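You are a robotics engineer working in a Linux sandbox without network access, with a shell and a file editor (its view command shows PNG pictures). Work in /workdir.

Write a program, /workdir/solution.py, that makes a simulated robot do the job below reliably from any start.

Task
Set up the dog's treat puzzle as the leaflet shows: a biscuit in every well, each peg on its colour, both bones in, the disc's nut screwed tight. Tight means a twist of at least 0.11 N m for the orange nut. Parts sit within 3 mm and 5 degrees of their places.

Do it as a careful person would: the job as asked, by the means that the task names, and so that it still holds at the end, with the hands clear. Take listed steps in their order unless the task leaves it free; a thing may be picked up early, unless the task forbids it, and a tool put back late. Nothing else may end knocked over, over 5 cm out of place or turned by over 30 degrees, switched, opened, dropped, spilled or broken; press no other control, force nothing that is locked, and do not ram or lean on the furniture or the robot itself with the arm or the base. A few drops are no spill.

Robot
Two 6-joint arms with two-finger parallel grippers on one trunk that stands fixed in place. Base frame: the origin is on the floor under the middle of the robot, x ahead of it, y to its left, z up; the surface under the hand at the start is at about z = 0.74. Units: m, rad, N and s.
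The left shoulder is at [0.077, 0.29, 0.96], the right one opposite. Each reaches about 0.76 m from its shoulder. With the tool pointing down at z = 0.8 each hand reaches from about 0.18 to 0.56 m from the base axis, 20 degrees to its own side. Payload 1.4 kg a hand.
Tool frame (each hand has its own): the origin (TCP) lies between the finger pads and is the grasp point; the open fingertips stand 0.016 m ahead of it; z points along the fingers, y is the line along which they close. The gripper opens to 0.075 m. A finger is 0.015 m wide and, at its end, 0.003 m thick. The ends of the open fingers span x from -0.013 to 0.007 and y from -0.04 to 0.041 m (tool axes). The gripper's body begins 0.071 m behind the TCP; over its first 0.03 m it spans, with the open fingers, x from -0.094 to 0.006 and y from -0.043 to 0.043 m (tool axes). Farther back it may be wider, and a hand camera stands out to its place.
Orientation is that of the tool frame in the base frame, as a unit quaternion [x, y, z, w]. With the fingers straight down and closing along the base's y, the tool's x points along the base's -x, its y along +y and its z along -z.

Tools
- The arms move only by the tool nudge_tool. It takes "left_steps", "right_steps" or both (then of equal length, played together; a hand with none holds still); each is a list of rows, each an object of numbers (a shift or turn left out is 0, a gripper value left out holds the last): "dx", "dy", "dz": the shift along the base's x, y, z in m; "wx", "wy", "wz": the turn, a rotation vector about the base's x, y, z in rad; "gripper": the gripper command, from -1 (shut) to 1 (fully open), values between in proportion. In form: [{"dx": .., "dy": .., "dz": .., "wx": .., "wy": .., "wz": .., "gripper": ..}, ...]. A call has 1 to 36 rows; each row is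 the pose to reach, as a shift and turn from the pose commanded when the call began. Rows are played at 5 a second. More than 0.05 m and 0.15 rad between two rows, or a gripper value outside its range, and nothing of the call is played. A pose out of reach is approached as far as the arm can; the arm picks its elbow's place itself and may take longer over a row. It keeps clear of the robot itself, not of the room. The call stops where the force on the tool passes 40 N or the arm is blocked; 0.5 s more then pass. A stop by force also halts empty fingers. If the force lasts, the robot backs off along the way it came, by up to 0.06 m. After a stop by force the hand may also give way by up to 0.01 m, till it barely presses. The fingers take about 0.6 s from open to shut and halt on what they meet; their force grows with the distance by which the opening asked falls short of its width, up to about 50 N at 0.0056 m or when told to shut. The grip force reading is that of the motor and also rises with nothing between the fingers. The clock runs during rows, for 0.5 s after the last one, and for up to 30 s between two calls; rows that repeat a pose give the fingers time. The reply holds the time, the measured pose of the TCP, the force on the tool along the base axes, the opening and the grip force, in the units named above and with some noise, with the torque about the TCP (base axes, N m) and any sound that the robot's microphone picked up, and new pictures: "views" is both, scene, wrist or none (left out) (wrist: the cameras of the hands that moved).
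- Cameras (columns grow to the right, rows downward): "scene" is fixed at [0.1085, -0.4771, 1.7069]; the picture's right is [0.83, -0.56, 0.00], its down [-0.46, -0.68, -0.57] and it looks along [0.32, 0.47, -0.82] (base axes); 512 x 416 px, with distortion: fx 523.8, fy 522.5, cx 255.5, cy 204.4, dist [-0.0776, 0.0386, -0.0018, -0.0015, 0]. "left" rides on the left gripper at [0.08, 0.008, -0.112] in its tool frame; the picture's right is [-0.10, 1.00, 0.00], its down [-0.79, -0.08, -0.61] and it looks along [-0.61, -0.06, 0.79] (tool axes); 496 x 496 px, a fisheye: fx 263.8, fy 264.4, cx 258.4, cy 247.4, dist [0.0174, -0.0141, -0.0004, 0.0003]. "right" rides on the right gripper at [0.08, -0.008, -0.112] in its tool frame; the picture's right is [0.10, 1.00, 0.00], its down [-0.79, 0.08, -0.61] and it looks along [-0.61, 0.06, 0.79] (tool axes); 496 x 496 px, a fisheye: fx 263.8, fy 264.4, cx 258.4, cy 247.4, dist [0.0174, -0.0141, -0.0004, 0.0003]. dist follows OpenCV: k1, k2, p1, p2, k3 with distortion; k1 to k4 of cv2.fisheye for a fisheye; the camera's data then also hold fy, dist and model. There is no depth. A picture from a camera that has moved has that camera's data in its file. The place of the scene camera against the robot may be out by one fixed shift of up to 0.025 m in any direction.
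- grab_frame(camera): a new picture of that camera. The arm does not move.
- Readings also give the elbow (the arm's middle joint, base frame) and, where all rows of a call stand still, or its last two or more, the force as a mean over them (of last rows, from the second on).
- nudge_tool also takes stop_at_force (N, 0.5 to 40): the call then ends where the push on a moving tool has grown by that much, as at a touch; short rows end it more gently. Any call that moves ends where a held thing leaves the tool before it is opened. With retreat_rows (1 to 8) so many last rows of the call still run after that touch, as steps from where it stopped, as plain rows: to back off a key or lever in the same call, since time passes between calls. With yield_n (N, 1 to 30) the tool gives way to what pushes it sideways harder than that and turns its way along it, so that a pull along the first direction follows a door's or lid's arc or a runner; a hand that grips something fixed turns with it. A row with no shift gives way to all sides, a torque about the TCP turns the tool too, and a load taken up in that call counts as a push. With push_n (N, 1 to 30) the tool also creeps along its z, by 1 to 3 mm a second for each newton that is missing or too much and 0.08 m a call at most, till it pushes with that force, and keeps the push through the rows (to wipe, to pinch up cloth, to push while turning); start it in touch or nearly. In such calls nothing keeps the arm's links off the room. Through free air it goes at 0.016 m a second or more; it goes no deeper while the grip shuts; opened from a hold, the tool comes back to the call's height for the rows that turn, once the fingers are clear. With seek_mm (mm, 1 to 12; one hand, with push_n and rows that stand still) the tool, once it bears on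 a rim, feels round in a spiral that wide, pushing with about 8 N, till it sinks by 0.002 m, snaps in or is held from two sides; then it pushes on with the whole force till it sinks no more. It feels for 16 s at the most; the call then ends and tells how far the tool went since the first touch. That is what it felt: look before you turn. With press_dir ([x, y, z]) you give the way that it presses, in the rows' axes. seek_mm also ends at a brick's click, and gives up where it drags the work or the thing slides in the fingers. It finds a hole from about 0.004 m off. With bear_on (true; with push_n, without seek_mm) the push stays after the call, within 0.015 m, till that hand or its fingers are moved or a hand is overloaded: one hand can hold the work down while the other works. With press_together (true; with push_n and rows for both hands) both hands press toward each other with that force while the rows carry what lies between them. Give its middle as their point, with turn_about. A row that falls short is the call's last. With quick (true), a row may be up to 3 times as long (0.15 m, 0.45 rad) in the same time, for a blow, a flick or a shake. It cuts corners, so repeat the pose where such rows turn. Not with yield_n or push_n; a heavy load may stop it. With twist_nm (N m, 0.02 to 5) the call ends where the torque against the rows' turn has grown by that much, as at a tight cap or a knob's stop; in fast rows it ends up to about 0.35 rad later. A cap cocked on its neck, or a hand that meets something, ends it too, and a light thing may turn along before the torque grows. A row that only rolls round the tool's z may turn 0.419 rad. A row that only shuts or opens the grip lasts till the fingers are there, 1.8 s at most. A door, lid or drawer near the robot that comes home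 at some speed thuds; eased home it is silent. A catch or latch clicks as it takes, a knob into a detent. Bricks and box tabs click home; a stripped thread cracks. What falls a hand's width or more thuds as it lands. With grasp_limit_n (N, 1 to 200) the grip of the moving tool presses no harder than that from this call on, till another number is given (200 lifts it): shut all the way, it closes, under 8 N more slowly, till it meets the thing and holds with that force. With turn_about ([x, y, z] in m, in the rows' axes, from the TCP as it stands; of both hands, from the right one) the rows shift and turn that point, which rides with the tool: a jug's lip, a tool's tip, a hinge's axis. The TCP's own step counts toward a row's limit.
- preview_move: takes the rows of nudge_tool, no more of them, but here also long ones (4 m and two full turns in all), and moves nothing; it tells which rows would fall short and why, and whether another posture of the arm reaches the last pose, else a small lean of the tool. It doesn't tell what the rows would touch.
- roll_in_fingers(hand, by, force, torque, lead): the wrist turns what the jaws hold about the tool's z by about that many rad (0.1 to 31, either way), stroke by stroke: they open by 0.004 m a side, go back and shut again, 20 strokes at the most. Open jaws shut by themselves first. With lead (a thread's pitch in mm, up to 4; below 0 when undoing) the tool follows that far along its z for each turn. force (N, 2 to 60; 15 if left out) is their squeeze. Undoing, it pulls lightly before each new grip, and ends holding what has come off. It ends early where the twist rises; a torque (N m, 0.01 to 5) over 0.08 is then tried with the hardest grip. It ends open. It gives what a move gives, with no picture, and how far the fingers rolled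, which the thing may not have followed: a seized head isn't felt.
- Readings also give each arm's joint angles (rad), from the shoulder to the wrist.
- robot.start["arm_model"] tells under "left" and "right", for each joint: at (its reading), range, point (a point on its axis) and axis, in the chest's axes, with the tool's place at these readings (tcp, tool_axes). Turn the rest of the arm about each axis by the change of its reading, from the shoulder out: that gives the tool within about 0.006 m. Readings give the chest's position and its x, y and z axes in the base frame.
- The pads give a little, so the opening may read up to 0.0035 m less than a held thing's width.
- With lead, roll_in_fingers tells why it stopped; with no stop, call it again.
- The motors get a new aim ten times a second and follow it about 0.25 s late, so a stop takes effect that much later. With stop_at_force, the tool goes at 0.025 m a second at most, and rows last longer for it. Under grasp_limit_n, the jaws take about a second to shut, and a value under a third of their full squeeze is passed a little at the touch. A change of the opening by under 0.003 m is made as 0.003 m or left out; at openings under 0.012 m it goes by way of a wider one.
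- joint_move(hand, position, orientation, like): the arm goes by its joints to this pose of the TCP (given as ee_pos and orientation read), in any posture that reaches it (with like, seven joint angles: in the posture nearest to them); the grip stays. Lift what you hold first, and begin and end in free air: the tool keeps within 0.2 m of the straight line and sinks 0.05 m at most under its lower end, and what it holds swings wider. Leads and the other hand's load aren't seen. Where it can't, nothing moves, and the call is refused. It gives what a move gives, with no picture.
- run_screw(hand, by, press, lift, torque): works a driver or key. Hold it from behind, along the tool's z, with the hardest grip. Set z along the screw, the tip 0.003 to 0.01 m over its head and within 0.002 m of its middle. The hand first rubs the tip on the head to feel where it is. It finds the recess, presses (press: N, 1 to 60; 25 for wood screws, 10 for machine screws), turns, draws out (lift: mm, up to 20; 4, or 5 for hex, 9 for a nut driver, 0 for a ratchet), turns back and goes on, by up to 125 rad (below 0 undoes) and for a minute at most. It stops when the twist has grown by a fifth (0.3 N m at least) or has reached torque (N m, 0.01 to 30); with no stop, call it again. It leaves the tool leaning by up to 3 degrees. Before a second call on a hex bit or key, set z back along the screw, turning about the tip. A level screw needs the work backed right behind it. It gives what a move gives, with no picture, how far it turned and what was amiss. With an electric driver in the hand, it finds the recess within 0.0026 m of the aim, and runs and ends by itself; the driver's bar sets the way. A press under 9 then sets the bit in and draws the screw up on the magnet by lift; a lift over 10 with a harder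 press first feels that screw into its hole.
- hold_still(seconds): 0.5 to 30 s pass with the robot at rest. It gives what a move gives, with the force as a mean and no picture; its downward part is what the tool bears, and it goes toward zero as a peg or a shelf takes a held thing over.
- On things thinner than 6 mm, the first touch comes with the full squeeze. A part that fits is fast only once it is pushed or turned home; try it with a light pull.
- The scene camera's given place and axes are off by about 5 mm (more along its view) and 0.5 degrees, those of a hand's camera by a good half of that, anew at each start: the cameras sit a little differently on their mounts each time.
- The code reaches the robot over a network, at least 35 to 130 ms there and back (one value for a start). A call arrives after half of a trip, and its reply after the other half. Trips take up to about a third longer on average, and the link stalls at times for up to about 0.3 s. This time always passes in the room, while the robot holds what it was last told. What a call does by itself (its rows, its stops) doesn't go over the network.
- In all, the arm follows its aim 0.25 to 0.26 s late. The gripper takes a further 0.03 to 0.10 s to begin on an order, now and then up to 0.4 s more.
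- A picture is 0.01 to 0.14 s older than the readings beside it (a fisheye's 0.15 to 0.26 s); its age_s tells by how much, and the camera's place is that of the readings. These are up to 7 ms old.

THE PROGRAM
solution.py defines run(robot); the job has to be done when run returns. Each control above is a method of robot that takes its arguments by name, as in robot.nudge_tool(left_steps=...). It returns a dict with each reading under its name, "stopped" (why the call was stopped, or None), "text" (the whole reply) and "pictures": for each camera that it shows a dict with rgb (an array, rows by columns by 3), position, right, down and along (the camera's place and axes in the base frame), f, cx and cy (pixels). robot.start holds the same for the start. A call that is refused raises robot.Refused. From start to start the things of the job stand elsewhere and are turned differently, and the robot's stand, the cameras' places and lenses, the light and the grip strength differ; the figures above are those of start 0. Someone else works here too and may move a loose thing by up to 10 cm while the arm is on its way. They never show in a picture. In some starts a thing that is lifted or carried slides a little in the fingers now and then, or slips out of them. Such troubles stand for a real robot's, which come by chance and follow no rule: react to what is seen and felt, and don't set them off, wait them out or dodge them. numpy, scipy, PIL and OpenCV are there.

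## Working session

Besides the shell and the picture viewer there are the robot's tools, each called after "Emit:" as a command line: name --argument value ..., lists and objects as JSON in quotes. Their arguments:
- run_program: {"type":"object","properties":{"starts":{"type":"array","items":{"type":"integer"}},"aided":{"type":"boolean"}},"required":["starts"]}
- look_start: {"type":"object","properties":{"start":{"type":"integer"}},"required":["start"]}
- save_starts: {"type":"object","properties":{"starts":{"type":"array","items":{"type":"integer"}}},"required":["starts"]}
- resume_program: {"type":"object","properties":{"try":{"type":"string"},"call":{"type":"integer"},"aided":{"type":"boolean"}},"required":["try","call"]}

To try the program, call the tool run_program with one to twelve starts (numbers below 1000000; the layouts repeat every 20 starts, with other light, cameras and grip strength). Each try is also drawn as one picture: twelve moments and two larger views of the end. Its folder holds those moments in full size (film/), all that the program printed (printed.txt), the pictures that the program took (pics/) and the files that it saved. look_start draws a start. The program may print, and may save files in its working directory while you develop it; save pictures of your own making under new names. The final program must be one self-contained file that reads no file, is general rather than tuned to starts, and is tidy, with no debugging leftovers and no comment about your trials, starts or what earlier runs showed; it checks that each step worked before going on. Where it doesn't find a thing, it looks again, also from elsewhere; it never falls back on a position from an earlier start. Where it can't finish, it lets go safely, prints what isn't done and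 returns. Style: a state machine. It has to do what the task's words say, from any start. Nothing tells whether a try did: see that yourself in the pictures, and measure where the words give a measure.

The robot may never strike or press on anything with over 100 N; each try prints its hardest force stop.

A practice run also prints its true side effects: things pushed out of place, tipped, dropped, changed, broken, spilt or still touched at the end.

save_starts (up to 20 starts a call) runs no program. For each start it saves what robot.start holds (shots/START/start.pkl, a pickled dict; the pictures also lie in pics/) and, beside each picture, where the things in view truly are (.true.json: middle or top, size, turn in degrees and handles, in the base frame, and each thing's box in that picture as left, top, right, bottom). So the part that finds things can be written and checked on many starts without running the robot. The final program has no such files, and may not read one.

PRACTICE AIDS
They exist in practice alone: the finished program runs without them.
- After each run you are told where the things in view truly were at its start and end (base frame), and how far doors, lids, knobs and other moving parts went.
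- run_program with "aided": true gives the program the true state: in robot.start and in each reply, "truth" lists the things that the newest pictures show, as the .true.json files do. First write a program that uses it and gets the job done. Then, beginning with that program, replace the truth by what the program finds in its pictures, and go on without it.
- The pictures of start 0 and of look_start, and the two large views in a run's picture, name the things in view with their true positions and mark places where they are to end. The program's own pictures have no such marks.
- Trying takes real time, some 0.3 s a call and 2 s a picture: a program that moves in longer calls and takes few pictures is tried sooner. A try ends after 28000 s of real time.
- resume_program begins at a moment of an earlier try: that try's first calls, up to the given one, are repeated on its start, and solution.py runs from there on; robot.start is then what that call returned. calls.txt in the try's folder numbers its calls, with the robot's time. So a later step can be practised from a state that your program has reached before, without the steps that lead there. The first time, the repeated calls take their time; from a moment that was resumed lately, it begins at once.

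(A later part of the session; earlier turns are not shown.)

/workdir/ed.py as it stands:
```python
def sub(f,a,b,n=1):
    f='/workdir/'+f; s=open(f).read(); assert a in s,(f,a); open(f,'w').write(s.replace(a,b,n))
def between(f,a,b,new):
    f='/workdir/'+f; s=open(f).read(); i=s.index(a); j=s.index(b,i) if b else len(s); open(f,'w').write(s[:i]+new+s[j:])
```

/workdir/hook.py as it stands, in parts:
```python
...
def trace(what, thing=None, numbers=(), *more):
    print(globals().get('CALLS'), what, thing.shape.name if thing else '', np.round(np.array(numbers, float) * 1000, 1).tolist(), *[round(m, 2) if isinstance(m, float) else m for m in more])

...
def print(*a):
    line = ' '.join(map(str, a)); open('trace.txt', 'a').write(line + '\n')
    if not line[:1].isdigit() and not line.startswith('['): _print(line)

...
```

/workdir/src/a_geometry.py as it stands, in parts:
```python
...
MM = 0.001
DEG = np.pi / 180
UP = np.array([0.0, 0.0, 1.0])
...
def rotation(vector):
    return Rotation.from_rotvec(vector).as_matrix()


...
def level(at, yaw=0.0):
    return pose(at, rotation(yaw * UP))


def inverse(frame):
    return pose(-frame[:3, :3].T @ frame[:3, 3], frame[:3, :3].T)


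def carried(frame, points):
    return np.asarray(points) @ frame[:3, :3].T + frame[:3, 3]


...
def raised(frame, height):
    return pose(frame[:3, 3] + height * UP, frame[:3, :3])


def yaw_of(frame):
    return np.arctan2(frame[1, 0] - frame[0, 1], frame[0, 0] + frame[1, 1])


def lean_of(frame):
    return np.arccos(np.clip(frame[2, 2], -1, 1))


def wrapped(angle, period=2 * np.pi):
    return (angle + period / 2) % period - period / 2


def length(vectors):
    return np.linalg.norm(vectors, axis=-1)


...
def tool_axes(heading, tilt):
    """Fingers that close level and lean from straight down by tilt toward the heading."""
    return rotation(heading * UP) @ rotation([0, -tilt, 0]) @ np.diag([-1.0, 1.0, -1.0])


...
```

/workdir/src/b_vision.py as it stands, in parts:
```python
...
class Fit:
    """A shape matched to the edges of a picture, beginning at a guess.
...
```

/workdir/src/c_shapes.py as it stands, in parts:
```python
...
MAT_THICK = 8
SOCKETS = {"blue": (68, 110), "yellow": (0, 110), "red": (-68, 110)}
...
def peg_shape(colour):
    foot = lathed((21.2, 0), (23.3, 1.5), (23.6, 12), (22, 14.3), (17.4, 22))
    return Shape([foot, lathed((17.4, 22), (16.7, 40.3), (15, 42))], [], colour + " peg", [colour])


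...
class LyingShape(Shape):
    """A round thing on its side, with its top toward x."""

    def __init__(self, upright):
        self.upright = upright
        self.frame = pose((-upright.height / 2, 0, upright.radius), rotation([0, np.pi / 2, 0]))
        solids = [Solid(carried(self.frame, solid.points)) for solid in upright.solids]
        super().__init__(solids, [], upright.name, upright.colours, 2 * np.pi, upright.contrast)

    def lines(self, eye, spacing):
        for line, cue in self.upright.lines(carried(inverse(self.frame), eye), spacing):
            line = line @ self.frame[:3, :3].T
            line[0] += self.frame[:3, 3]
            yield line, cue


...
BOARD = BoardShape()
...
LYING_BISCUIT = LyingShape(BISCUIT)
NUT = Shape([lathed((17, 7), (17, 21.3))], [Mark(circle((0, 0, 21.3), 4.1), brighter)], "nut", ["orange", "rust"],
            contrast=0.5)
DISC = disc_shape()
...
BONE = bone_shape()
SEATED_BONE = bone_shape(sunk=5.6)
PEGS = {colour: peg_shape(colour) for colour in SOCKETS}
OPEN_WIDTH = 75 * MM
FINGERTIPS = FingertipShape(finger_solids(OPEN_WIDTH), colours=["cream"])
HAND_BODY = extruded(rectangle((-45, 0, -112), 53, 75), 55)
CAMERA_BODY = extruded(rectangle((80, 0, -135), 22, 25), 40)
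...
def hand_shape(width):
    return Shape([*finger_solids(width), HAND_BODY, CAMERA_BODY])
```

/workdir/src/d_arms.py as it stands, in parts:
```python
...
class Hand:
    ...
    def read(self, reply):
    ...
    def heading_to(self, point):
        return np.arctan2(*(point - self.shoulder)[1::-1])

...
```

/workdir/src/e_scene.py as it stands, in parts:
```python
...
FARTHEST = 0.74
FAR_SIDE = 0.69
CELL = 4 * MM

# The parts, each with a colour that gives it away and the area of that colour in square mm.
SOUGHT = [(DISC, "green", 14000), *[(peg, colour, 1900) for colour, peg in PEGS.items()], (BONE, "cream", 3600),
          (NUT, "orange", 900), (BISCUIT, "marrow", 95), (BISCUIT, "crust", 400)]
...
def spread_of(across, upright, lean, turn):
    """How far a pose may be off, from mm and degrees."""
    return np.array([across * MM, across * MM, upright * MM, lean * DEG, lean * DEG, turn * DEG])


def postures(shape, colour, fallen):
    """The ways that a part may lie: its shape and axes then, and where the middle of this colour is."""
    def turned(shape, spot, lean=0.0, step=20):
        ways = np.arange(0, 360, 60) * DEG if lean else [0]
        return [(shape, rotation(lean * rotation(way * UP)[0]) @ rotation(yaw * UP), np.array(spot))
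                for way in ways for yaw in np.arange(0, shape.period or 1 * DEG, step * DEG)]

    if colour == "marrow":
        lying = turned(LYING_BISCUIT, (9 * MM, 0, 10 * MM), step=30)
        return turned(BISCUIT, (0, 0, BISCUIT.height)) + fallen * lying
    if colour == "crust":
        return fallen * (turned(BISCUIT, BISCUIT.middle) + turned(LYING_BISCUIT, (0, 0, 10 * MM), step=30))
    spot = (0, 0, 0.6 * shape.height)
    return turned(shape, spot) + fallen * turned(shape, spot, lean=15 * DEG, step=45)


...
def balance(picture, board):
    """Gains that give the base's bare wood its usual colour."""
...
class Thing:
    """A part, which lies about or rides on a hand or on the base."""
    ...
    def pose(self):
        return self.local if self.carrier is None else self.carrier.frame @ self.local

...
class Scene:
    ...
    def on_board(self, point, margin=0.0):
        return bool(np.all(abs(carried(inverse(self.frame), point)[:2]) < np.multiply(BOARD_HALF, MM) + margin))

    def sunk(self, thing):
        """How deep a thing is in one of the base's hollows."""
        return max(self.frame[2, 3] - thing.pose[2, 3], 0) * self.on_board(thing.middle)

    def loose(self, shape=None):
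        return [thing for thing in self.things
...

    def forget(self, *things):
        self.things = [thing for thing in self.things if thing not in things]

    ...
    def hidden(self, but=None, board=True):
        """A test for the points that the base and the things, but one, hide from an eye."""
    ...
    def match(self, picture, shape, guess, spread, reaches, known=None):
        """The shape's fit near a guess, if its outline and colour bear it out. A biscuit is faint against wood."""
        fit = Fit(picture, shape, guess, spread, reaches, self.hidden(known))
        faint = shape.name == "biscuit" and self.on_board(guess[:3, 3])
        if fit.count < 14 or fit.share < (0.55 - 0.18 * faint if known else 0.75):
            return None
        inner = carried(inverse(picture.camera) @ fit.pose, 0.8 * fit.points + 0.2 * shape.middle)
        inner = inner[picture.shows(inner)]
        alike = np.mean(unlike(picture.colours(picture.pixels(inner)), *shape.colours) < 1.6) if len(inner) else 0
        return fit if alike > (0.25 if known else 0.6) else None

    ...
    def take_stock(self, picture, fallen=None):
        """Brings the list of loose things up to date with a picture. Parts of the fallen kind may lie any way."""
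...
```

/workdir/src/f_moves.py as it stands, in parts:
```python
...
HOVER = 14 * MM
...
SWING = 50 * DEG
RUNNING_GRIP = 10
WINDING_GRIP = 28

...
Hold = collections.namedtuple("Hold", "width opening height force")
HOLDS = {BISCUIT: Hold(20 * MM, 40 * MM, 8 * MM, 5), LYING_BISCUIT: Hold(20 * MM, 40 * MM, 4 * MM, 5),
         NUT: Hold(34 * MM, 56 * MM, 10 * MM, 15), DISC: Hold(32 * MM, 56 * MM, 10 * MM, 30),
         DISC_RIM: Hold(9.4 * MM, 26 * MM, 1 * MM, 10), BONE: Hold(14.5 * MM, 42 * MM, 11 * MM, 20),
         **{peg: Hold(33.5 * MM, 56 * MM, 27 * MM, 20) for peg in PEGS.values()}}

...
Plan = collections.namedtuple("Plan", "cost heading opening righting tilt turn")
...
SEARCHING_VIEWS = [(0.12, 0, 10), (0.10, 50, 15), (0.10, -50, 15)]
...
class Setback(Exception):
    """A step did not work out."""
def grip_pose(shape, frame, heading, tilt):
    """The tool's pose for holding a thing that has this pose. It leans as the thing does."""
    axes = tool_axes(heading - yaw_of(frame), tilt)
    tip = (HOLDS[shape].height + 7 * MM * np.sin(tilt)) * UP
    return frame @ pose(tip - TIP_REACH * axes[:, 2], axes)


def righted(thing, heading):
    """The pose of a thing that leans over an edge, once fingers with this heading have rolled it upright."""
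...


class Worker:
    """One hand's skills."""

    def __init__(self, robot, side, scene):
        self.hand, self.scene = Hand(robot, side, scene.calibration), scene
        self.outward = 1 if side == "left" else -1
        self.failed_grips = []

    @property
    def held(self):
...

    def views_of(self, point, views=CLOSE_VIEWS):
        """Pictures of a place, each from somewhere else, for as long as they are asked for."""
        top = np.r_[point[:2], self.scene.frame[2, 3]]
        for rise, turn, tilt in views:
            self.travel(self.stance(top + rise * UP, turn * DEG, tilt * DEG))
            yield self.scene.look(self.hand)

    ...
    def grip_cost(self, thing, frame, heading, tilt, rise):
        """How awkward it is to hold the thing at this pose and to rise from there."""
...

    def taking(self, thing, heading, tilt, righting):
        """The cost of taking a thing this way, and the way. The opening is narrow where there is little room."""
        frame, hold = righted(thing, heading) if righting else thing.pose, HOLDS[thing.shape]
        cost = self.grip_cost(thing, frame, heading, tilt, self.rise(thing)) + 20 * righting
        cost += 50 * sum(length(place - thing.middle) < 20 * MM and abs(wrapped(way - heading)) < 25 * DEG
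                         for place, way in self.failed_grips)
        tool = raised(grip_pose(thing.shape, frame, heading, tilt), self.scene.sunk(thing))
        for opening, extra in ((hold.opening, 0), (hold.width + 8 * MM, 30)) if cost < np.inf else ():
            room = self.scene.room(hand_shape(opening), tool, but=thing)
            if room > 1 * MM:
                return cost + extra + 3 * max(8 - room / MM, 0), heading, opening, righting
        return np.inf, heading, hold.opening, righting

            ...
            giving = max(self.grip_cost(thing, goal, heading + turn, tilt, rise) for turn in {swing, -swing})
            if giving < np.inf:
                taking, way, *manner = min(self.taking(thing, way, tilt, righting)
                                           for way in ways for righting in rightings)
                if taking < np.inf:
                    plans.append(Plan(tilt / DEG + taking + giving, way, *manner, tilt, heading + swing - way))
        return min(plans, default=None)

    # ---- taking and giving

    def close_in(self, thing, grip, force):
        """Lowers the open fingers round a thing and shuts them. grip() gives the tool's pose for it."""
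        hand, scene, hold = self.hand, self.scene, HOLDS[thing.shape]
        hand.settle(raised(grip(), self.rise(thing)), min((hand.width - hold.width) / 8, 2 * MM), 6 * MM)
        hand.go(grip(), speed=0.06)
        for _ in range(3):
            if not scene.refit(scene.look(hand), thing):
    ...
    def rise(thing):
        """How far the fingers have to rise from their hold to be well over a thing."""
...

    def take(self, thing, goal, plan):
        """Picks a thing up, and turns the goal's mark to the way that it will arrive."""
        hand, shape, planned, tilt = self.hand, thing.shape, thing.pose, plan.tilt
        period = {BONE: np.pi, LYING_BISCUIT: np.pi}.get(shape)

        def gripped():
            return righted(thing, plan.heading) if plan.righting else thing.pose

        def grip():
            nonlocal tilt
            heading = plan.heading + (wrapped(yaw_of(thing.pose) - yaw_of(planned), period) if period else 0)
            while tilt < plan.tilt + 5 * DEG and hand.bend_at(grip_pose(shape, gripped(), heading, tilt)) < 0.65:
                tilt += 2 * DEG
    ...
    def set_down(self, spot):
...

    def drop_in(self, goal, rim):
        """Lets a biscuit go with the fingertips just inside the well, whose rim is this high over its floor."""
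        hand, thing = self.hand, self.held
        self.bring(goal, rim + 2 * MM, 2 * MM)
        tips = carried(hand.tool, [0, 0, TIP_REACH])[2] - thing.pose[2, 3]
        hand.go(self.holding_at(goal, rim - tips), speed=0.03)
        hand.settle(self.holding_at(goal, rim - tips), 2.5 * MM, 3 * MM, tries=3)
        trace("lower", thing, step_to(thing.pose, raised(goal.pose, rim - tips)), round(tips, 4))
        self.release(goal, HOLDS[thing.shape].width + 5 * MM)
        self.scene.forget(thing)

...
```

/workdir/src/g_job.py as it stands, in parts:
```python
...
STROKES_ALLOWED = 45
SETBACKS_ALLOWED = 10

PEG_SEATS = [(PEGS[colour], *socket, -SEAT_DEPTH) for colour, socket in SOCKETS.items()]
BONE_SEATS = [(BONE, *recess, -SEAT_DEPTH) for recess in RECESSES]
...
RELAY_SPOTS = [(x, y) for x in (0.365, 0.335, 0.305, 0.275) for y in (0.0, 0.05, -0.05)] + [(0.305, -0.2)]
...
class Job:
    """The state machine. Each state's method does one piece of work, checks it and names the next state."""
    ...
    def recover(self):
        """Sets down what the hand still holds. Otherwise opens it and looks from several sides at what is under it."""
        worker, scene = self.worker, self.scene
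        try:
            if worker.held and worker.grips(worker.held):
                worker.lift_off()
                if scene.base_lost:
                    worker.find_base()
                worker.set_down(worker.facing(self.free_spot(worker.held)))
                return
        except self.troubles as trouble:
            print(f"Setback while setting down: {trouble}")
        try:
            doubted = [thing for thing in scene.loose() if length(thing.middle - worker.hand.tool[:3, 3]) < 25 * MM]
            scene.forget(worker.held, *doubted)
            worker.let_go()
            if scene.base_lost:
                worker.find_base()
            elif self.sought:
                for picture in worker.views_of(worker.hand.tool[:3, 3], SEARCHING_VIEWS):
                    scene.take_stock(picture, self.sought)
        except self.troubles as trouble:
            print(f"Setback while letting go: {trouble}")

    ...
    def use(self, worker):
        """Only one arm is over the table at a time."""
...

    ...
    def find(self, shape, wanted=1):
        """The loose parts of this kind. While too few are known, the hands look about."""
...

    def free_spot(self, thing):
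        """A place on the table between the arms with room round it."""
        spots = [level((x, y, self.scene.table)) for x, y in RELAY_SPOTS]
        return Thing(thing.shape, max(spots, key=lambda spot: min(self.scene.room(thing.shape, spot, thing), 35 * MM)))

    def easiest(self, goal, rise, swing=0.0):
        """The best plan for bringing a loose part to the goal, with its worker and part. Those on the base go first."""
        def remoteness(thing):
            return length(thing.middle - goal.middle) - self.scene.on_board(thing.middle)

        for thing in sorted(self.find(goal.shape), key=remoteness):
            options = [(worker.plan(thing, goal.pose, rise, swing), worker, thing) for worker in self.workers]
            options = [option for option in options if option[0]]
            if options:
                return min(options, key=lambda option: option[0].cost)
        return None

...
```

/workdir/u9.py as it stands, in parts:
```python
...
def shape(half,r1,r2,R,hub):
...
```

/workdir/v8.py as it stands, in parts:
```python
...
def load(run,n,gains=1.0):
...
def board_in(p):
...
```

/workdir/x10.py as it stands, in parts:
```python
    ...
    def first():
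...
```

```bash
cd /workdir; python3 - <<'EOF'
from ed import *
# shapes
sub('src/c_shapes.py','''    """A round thing on its side, with its top toward x."""

    def __init__(self, upright):
        self.upright = upright
        self.frame = pose((-upright.height / 2, 0, upright.radius), rotation([0, np.pi / 2, 0]))
''','''    """A round thing on its side, with its top toward x. A top that is narrower than the foot dips."""

    def __init__(self, upright, dip=0.0):
        self.upright, axes = upright, rotation([0, np.pi / 2 + dip, 0])
        self.frame = pose((-axes[0] @ upright.middle, 0, -(upright.points @ axes[2]).min()), axes)
''')
sub('src/c_shapes.py','''PEGS = {colour: peg_shape(colour) for colour in SOCKETS}
''','''PEGS = {colour: peg_shape(colour) for colour in SOCKETS}
LYING_PEGS = {colour: LyingShape(peg, dip=13.7 * DEG) for colour, peg in PEGS.items()}
''')
# scene
sub('src/e_scene.py','''    return turned(shape, spot) + fallen * turned(shape, spot, lean=15 * DEG, step=45)
''','''    lying = turned(LYING_PEGS[colour], LYING_PEGS[colour].middle, step=30) if colour in PEGS else []
    return turned(shape, spot) + fallen * (turned(shape, spot, lean=15 * DEG, step=45) + lying)
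''')
sub('src/e_scene.py','''        if fit.count < 14 or fit.share < (0.55 - 0.18 * faint if known else 0.75):
            return None
''','''        if fit.count < 14 or fit.share < (0.55 - 0.18 * faint if known else 0.75) or lean_of(fit.pose) > MOST_LEAN:
            return None
''')
sub('src/e_scene.py','FAR_SIDE = 0.69\n','FAR_SIDE = 0.69\nMOST_LEAN = 28 * DEG\n')

# moves
sub('src/f_moves.py','''RUNNING_GRIP = 10
''','''TIPPING = 75 * DEG
RUNNING_GRIP = 10
''')
sub('src/f_moves.py','''         **{peg: Hold(33.5 * MM, 56 * MM, 27 * MM, 20) for peg in PEGS.values()}}''','''         **{peg: Hold(33.5 * MM, 56 * MM, 27 * MM, 20) for peg in PEGS.values()},
         **{peg: Hold(45.2 * MM, 68 * MM, 15 * MM, 20) for peg in LYING_PEGS.values()}}''')
sub('src/f_moves.py','''    axes = tool_axes(heading - yaw_of(frame), tilt)
    tip = (HOLDS[shape].height + 7 * MM * np.sin(tilt)) * UP
''','''    turn = heading - yaw_of(frame)
    axes = tool_axes(turn, tilt)
    tip = (HOLDS[shape].height + 7 * MM * np.sin(tilt)) * UP
    if shape in LYING_PEGS.values():
        # It is held across its foot or by its ends, with the fingertips past its axis.
        tip = [-12 * MM * np.cos(turn) ** 2, 0, HOLDS[shape].height] + 8 * MM * (UP + axes[:, 2])
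''')
sub('src/f_moves.py','''class Worker:
''','''def tipped(peg):
    """The pose of a lying peg once its top is raised so far that it will drop onto its foot."""
    foot, middle = peg.pose[:3, 3], peg.shape.middle
    frame = level(foot, yaw_of(peg.pose)) @ pose(middle, rotation([0, -TIPPING, 0])) @ pose(-middle)
    return raised(frame, foot[2] - carried(frame, peg.shape.points)[:, 2].min())


class Worker:
''')
between('src/f_moves.py','    def taking(self','    # ---- taking and giving','''    def taking(self, thing, frame, heading, tilt):
        """The cost of taking a thing at this pose, and the opening, which is narrow where there is little room."""
        cost, hold = self.grip_cost(thing, frame, heading, tilt, self.rise(thing)), HOLDS[thing.shape]
        cost += 50 * sum(length(place - thing.middle) < 20 * MM and abs(wrapped(way - heading)) < 25 * DEG
                         for place, way in self.failed_grips)
        tool = raised(grip_pose(thing.shape, frame, heading, tilt), self.scene.sunk(thing))
        lowest = min(carried(tool, body.points)[:, 2].min() for body in (HAND_BODY, CAMERA_BODY))
        for opening, extra in ((hold.opening, 0), (hold.width + 8 * MM, 30)) if cost < np.inf else ():
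            room = min(self.scene.room(hand_shape(opening), tool, thing), lowest - self.scene.table - MAT_THICK * MM)
            if room > 1 * MM:
                return cost + extra + 3 * max(8 - room / MM, 0), opening
        return np.inf, hold.opening

    def square_to(self, frame, turn=0.0):
        """The heading along a thing's length, turned by so much, that is nearest to the arm's own."""
        bearing = self.hand.heading_to(frame[:3, 3])
        return bearing + wrapped(yaw_of(frame) + turn - bearing, np.pi)

    def headings(self, thing):
        """A bone is held across its shaft, a lying part by its sides or ends, the other parts any way round."""
        if thing.shape is BONE:
            return [self.square_to(thing.pose)]
        if isinstance(thing.shape, LyingShape):
            return [self.square_to(thing.pose), self.square_to(thing.pose, 90 * DEG)]
        return self.hand.heading_to(thing.pose[:3, 3]) + np.array([0, 20, -20, 40, -40, 60, -60, 80, -80]) * DEG

    def plan(self, thing, goal, rise, swing=0.0):
        """The easiest way for this hand to bring a thing to the goal, or None."""
        heading = self.square_to(goal) if thing.shape is BONE else self.hand.heading_to(goal[:3, 3])
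        ways, plans = [(way, False) for way in self.headings(thing)], []
        if lean_of(thing.pose) > 7 * DEG:
            ways += [(way, True) for way, _ in ways]
        for tilt in np.arange(10, 37, 2) * DEG:
            if plans and min(plans).cost < tilt / DEG:
                break
            giving = max(self.grip_cost(thing, goal, heading + turn, tilt, rise) for turn in {swing, -swing})
            for way, righting in ways if giving < np.inf else ():
                taking, opening = self.taking(thing, righted(thing, way) if righting else thing.pose, way, tilt)
                if taking < np.inf:
                    cost = tilt / DEG + taking + giving + 20 * righting
                    plans.append(Plan(cost, way, opening, righting, tilt, heading + swing - way))
        return min(plans, default=None)

    def plan_tipping(self, peg):
        """The easiest way to take a lying peg with the hand so far over that it can tip the peg up, or None."""
        heading, plans = self.square_to(peg.pose), []
        for tilt in np.arange(0, 11, 2) * DEG - np.cos(heading - yaw_of(peg.pose)) * TIPPING / 2:
            (taking, opening), (giving, _) = (self.taking(peg, at, heading, tilt) for at in (peg.pose, tipped(peg)))
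            if taking + giving < np.inf:
                plans.append(Plan(taking + giving, heading, opening, False, tilt, 0.0))
        return min(plans, default=None)

''')
sub('src/f_moves.py','''        period = {BONE: np.pi, LYING_BISCUIT: np.pi}.get(shape)
''','''        period = np.pi if shape is BONE or isinstance(shape, LyingShape) else None
''')
sub('src/f_moves.py','''    def drop_in(self''','''    def tip_up(self, peg, plan):
        """Lifts a lying peg, turns it up with the wrist and lets it drop onto its foot."""
        spot = Thing(peg.shape, peg.pose)
        self.take(peg, spot, plan)
        self.set_down(Thing(peg.shape, tipped(spot)))

    def search_round(self, point, shape):
        """Looks from several sides for a part that may have fallen here."""
        for picture in self.views_of(point, SEARCHING_VIEWS):
            self.scene.take_stock(picture, shape)

    def drop_in(self''')

# job
sub('src/g_job.py','''                for picture in worker.views_of(worker.hand.tool[:3, 3], SEARCHING_VIEWS):
                    scene.take_stock(picture, self.sought)
''','''                worker.search_round(worker.hand.tool[:3, 3], self.sought)
''')
sub('src/g_job.py','''    def free_spot(self, thing):
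        """A place on the table between the arms with room round it."""
        spots = [level((x, y, self.scene.table)) for x, y in RELAY_SPOTS]
        return Thing(thing.shape, max(spots, key=lambda spot: min(self.scene.room(thing.shape, spot, thing), 35 * MM)))
''','''    def free_spot(self, thing, room=35 * MM):
        """A place on the table between the arms with this much room round it, or else with the most."""
        spots = [level((x, y, self.scene.table)) for x, y in RELAY_SPOTS]
        return Thing(thing.shape, max(spots, key=lambda spot: min(self.scene.room(thing.shape, spot, thing), room)))
''')
between('src/g_job.py','    def easiest(self','    def views_of(self','''    def best_hand(self, thing, planning):
        """The cheaper of the plans that the two workers make, with its worker and the thing; or None."""
        options = [(planning(worker), worker, thing) for worker in self.workers]
        return min((option for option in options if option[0]), key=lambda option: option[0].cost, default=None)

    def easiest(self, goal, rise, swing=0.0):
        """The best plan for bringing a loose part to the goal. Parts that lie on the base go first."""
        def remoteness(thing):
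            return length(thing.middle - goal.middle) - self.scene.on_board(thing.middle)

        for thing in sorted(self.find(goal.shape), key=remoteness):
            option = self.best_hand(thing, lambda worker: worker.plan(thing, goal.pose, rise, swing))
            if option:
                return option
        return None

    def fetch(self, goal, rise, swing=0.0):
        """Gets a part into a hand that reaches its goal, by way of the table if no one hand can do it."""
        self.sought = goal.shape
        if self.toppled(goal.shape):
            self.stand_up(goal.shape)
        option = self.easiest(goal, rise, swing)
        if not option:
            self.relay(self.free_spot(goal))
            option = self.easiest(goal, rise, swing)
        return self.pick(option, goal)

    def relay(self, spot):
        self.pick(self.easiest(spot, HOVER), spot).set_down(spot)

    def pick(self, option, goal):
        if not option:
            self.scene.forget(*self.scene.loose(goal.shape))
            raise Setback(f"no hand can take the {goal.shape.name}")
        plan, worker, thing = option
        if thing.shape is not goal.shape and thing.shape in LYING_PEGS.values():
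            raise Setback(f"the {goal.shape.name} has toppled")
        trace("plan", thing, thing.pose[:3, 3], worker.hand.side, np.round(np.array(plan[1:]) / [DEG, MM, 1, DEG, DEG]).tolist())
        self.use(worker).take(thing, goal, plan)
        return worker

    def toppled(self, shape):
        return next((thing for thing in self.find(shape) if thing.shape in LYING_PEGS.values()), None)

    def stand_up(self, shape):
        """Sets a toppled peg on its foot. Where there is no room for that, it is first laid down in the open."""
        for _ in range(4):
            peg = self.toppled(shape)
            if not peg:
                return
            option = self.best_hand(peg, lambda worker: worker.plan_tipping(peg))
            if option and not self.scene.on_board(peg.middle):
                plan, worker, _ = option
                trace("tip", peg, peg.pose[:3, 3], worker.hand.side, np.round(np.array(plan[1:]) / [DEG, MM, 1, DEG, DEG]).tolist())
                self.use(worker).tip_up(peg, plan)
            else:
                self.relay(self.free_spot(peg, TIPPING_ROOM))
            self.scene.forget(*self.scene.loose(shape))
            self.worker.search_round(self.worker.hand.tool[:3, 3], shape)
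        raise Setback(f"the {shape.name} does not stand up")

''')
sub('src/g_job.py','SETBACKS_ALLOWED = 10\n','SETBACKS_ALLOWED = 10\nTIPPING_ROOM = 110 * MM\n')
EOF
awk 'length>120' src/*.py | grep -v trace
cat > v14.py <<'EOF'
exec(open('v8.py').read().split("if __name__")[0])
import pickle, time, types
run='040_start66'
R=types.SimpleNamespace(start=pickle.load(open('shots/46/start.pkl','rb')),Refused=KeyError)
def setup():
    job=Job(R); sc=job.scene; sc.calibration.values[-4:]=0.53,0.085,0.778,0; sc.base_lost=False
    for seat in PEG_SEATS[:2]+[(DISC,0,0,0),(NUT,0,0,26)]: sc.things.append(sc.place(*seat))
    return job,sc
p=load(run,3); f=board_in(p); gains=balance(p,f.pose)
def aligned(n,sc):
    p=load(run,n,gains)
    f=Fit(p,BOARD,sc.frame,spread_of(20,20,5,5),(20,14,10,6,3,2),sc.hidden(board=False))
    p.camera=sc.frame@inverse(f.pose)@p.camera
    return p,f
def show(t): return (type(t.shape).__name__[0],(t.middle*1000).round().tolist(),round(yaw_of(t.pose)/DEG),round(lean_of(t.pose)/DEG),t.fit and round(t.fit.share,2))
SOUGHT[:]=[s for s in SOUGHT if s[1]=='red']
if __name__=='__main__':
  _,keep=setup()
  for n in (918,921,924,927,930,936,939,942,954,957,960,963,966,969,972,975,978,981,984,987,990,996,999,1002,1005,1008,1011,1039,1075,1115,1158):
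    job,sc=setup(); p,f=aligned(n,sc); t=time.time(); sc.take_stock(p,PEGS['red']); dt=time.time()-t
    if f.share<0.7: continue
    keep.take_stock(p,PEGS['red'])
    print(n,round(f.share,2),f.count,round(dt,1),[show(t) for t in sc.loose()],'| kept',[show(t) for t in keep.loose()])
EOF
python3 v14.py
```

```text
918 0.89 413 0.4 [('S', [454.0, 322.0, 767.0], 0, 1, None)] | kept [('S', [454.0, 322.0, 767.0], 0, 1, None)]
921 0.9 258 0.3 [('S', [454.0, 324.0, 766.0], -1, 4, None)] | kept [('S', [453.0, 323.0, 768.0], 0, 0, 0.94)]
927 0.87 436 0.4 [('S', [454.0, 323.0, 768.0], 0, 3, None)] | kept [('S', [454.0, 322.0, 768.0], 0, 0, 0.94)]
930 0.89 419 0.4 [('S', [453.0, 323.0, 769.0], 0, 3, None)] | kept [('S', [454.0, 323.0, 768.0], 0, 0, 0.91)]
936 0.85 454 0.3 [('S', [454.0, 323.0, 766.0], 0, 2, None)] | kept [('S', [454.0, 322.0, 767.0], 0, 0, 0.95)]
942 0.72 144 0.4 [('S', [453.0, 322.0, 768.0], 0, 0, None)] | kept [('S', [453.0, 322.0, 768.0], 0, 0, 0.99)]
954 0.87 413 0.4 [('L', [406.0, 254.0, 765.0], -43, 1, None)] | kept [('L', [406.0, 254.0, 765.0], -43, 1, None)]
957 0.93 270 0.4 [('L', [405.0, 255.0, 766.0], -40, 0, None)] | kept [('L', [405.0, 255.0, 766.0], -40, 0, 0.93)]
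963 0.87 438 0.4 [] | kept [('L', [406.0, 254.0, 766.0], -44, 7, 1.0)]
966 0.89 418 0.4 [('L', [406.0, 255.0, 765.0], -39, 1, None)] | kept [('L', [406.0, 255.0, 765.0], -39, 1, 0.97)]
969 0.8 361 0.4 [('L', [405.0, 255.0, 769.0], -45, 1, None)] | kept [('L', [406.0, 255.0, 765.0], -39, 1, 0.97)]
972 0.85 455 0.3 [] | kept [('L', [406.0, 254.0, 764.0], -43, 8, 1.0)]
975 0.87 430 0.2 [] | kept [('L', [406.0, 254.0, 764.0], -43, 8, 1.0)]
978 0.94 491 0.3 [] | kept [('L', [406.0, 254.0, 764.0], -43, 8, 1.0)]
981 0.84 93 0.0 [] | kept [('L', [406.0, 254.0, 764.0], -43, 8, 1.0)]
990 0.76 248 0.2 [] | kept [('L', [407.0, 254.0, 766.0], -42, 6, 0.92)]
996 0.81 317 0.2 [('L', [406.0, 254.0, 767.0], -42, 1, None)] | kept [('L', [406.0, 254.0, 767.0], -42, 1, 0.92)]
999 0.88 199 0.3 [('L', [407.0, 255.0, 764.0], -41, 1, None)] | kept [('L', [407.0, 255.0, 764.0], -41, 1, 0.86)]
1002 0.7 243 0.2 [('L', [406.0, 254.0, 767.0], -45, 1, None)] | kept [('L', [406.0, 254.0, 767.0], -44, 1, 0.89)]
1005 0.86 431 0.4 [('L', [406.0, 254.0, 765.0], -42, 1, None)] | kept [('L', [406.0, 254.0, 766.0], -44, 7, 1.0)]
1008 0.88 422 0.4 [('L', [406.0, 255.0, 765.0], -39, 1, None)] | kept [('L', [406.0, 255.0, 765.0], -39, 1, 0.97)]
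1011 0.79 357 0.4 [('L', [405.0, 255.0, 768.0], -45, 1, None)] | kept [('L', [406.0, 255.0, 765.0], -39, 1, 0.97)]
1039 0.79 307 0.2 [('L', [406.0, 254.0, 766.0], -42, 1, None)] | kept [('L', [406.0, 254.0, 767.0], -42, 0, 0.91)]
1075 0.7 212 0.2 [] | kept [('L', [407.0, 253.0, 766.0], -43, 1, 0.78)]
```

```bash
cd /workdir; ls; md5sum solution.py bak/final_040.py; wc -l src/*; cat mk.sh; cat mk_final.py
```

```text
bak
cam.py
dev.py
ds.py
ed.py
edge.py
errm.py
errm2.py
fing.py
fr.py
fr2.py
fr3.py
geo1.py
geo2.py
hook.py
kin.py
lg.py
mk.sh
mk_final.py
mkstate.py
ov.py
pics
pics.py
replay.py
rp.py
runs
shots
show.py
shp.py
snap.py
solution.py
src
start0
t1.py
t10.py
t11.py
t12.py
t13.py
t14.py
t15.py
t16.py
t17.py
t18.py
t2.py
t3.py
t4.py
t5.py
t6.py
t7.py
t8.py
t9.py
tmp
top.py
trace.txt
u1.py
u10.py
u11.py
u12.py
u13.py
u14.py
u15.py
u16.py
u17.py
u18.py
u19.py
u2.py
u20.py
u21.py
u3.py
u4.py
u5.py
u6.py
u7.py
u8.py
u9.py
v1.py
v10.py
v11.py
v12.py
v13.py
v14.py
v2.py
v3.py
v4.py
v5.py
v6.py
v7.py
v8.py
v9.py
vp.py
vq.py
vw.py
x1.py
x10.py
x2.py
x3.py
x4.py
x5.py
x6.py
x7.py
x8.py
x9.py
dec49d3c6834bb91df873a4cbc55c131  solution.py
dec49d3c6834bb91df873a4cbc55c131  bak/final_040.py
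   193 src/a_geometry.py
   221 src/b_vision.py
   154 src/c_shapes.py
   334 src/d_arms.py
   367 src/e_scene.py
   523 src/f_moves.py
   356 src/g_job.py
  2148 total
#!/bin/bash
# mk.sh [experiment file]: builds solution.py with the logging hook
cd /workdir; cat src/*.py $1 hook.py > solution.py; python3 -c "exec(open('solution.py').read())"
"""Builds the final solution.py: the sources without the development lines."""
import glob, re, sys
text = ''.join(open(f).read() for f in sorted(glob.glob('/workdir/src/*.py')))
lines = [l for l in text.split('\n') if not re.match(r'\s*(trace\(|picture\.board_fit =|thing\.fit =|self\.fit =)', l)]
text = '\n'.join(lines)
out = sys.argv[1] if len(sys.argv) > 1 else '/workdir/solution.py'
open(out, 'w').write(text)
exec(compile(text, out, 'exec'), {})
for n, l in enumerate(lines, 1):
    if len(l) > 120: print('long', n, len(l), l.strip()[:70])
# names that are defined but never used
import ast, collections
tree = ast.parse(text)
used = collections.Counter()
for node in ast.walk(tree):
    if isinstance(node, ast.Name) and isinstance(node.ctx, ast.Load): used[node.id] += 1
    if isinstance(node, ast.Attribute) and isinstance(node.ctx, ast.Load): used[node.attr] += 1
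for node in ast.walk(tree):
    if isinstance(node, (ast.FunctionDef, ast.ClassDef)) and not used[node.name] and not node.name.startswith('__'): print('unused def', node.name, node.lineno)
    if isinstance(node, ast.Attribute) and isinstance(node.ctx, ast.Store) and not used[node.attr]: print('unused attr', node.attr, node.lineno)
for node in tree.body:
    if isinstance(node, ast.Assign):
        for t in ast.walk(node):
            if isinstance(t, ast.Name) and isinstance(t.ctx, ast.Store) and not used[t.id]: print('unused global', t.id)
for fn in ast.walk(tree):
    if isinstance(fn, ast.FunctionDef):
        loads = {n.id for n in ast.walk(fn) if isinstance(n, ast.Name) and isinstance(n.ctx, ast.Load)}
        names = {n.id for n in ast.walk(fn) if isinstance(n, ast.Name) and isinstance(n.ctx, ast.Store)} | {a.arg for a in fn.args.args}
        for name in names - loads - {'_', 'self'}: print('unused local', fn.name, name)
print(len(lines), 'lines')
```

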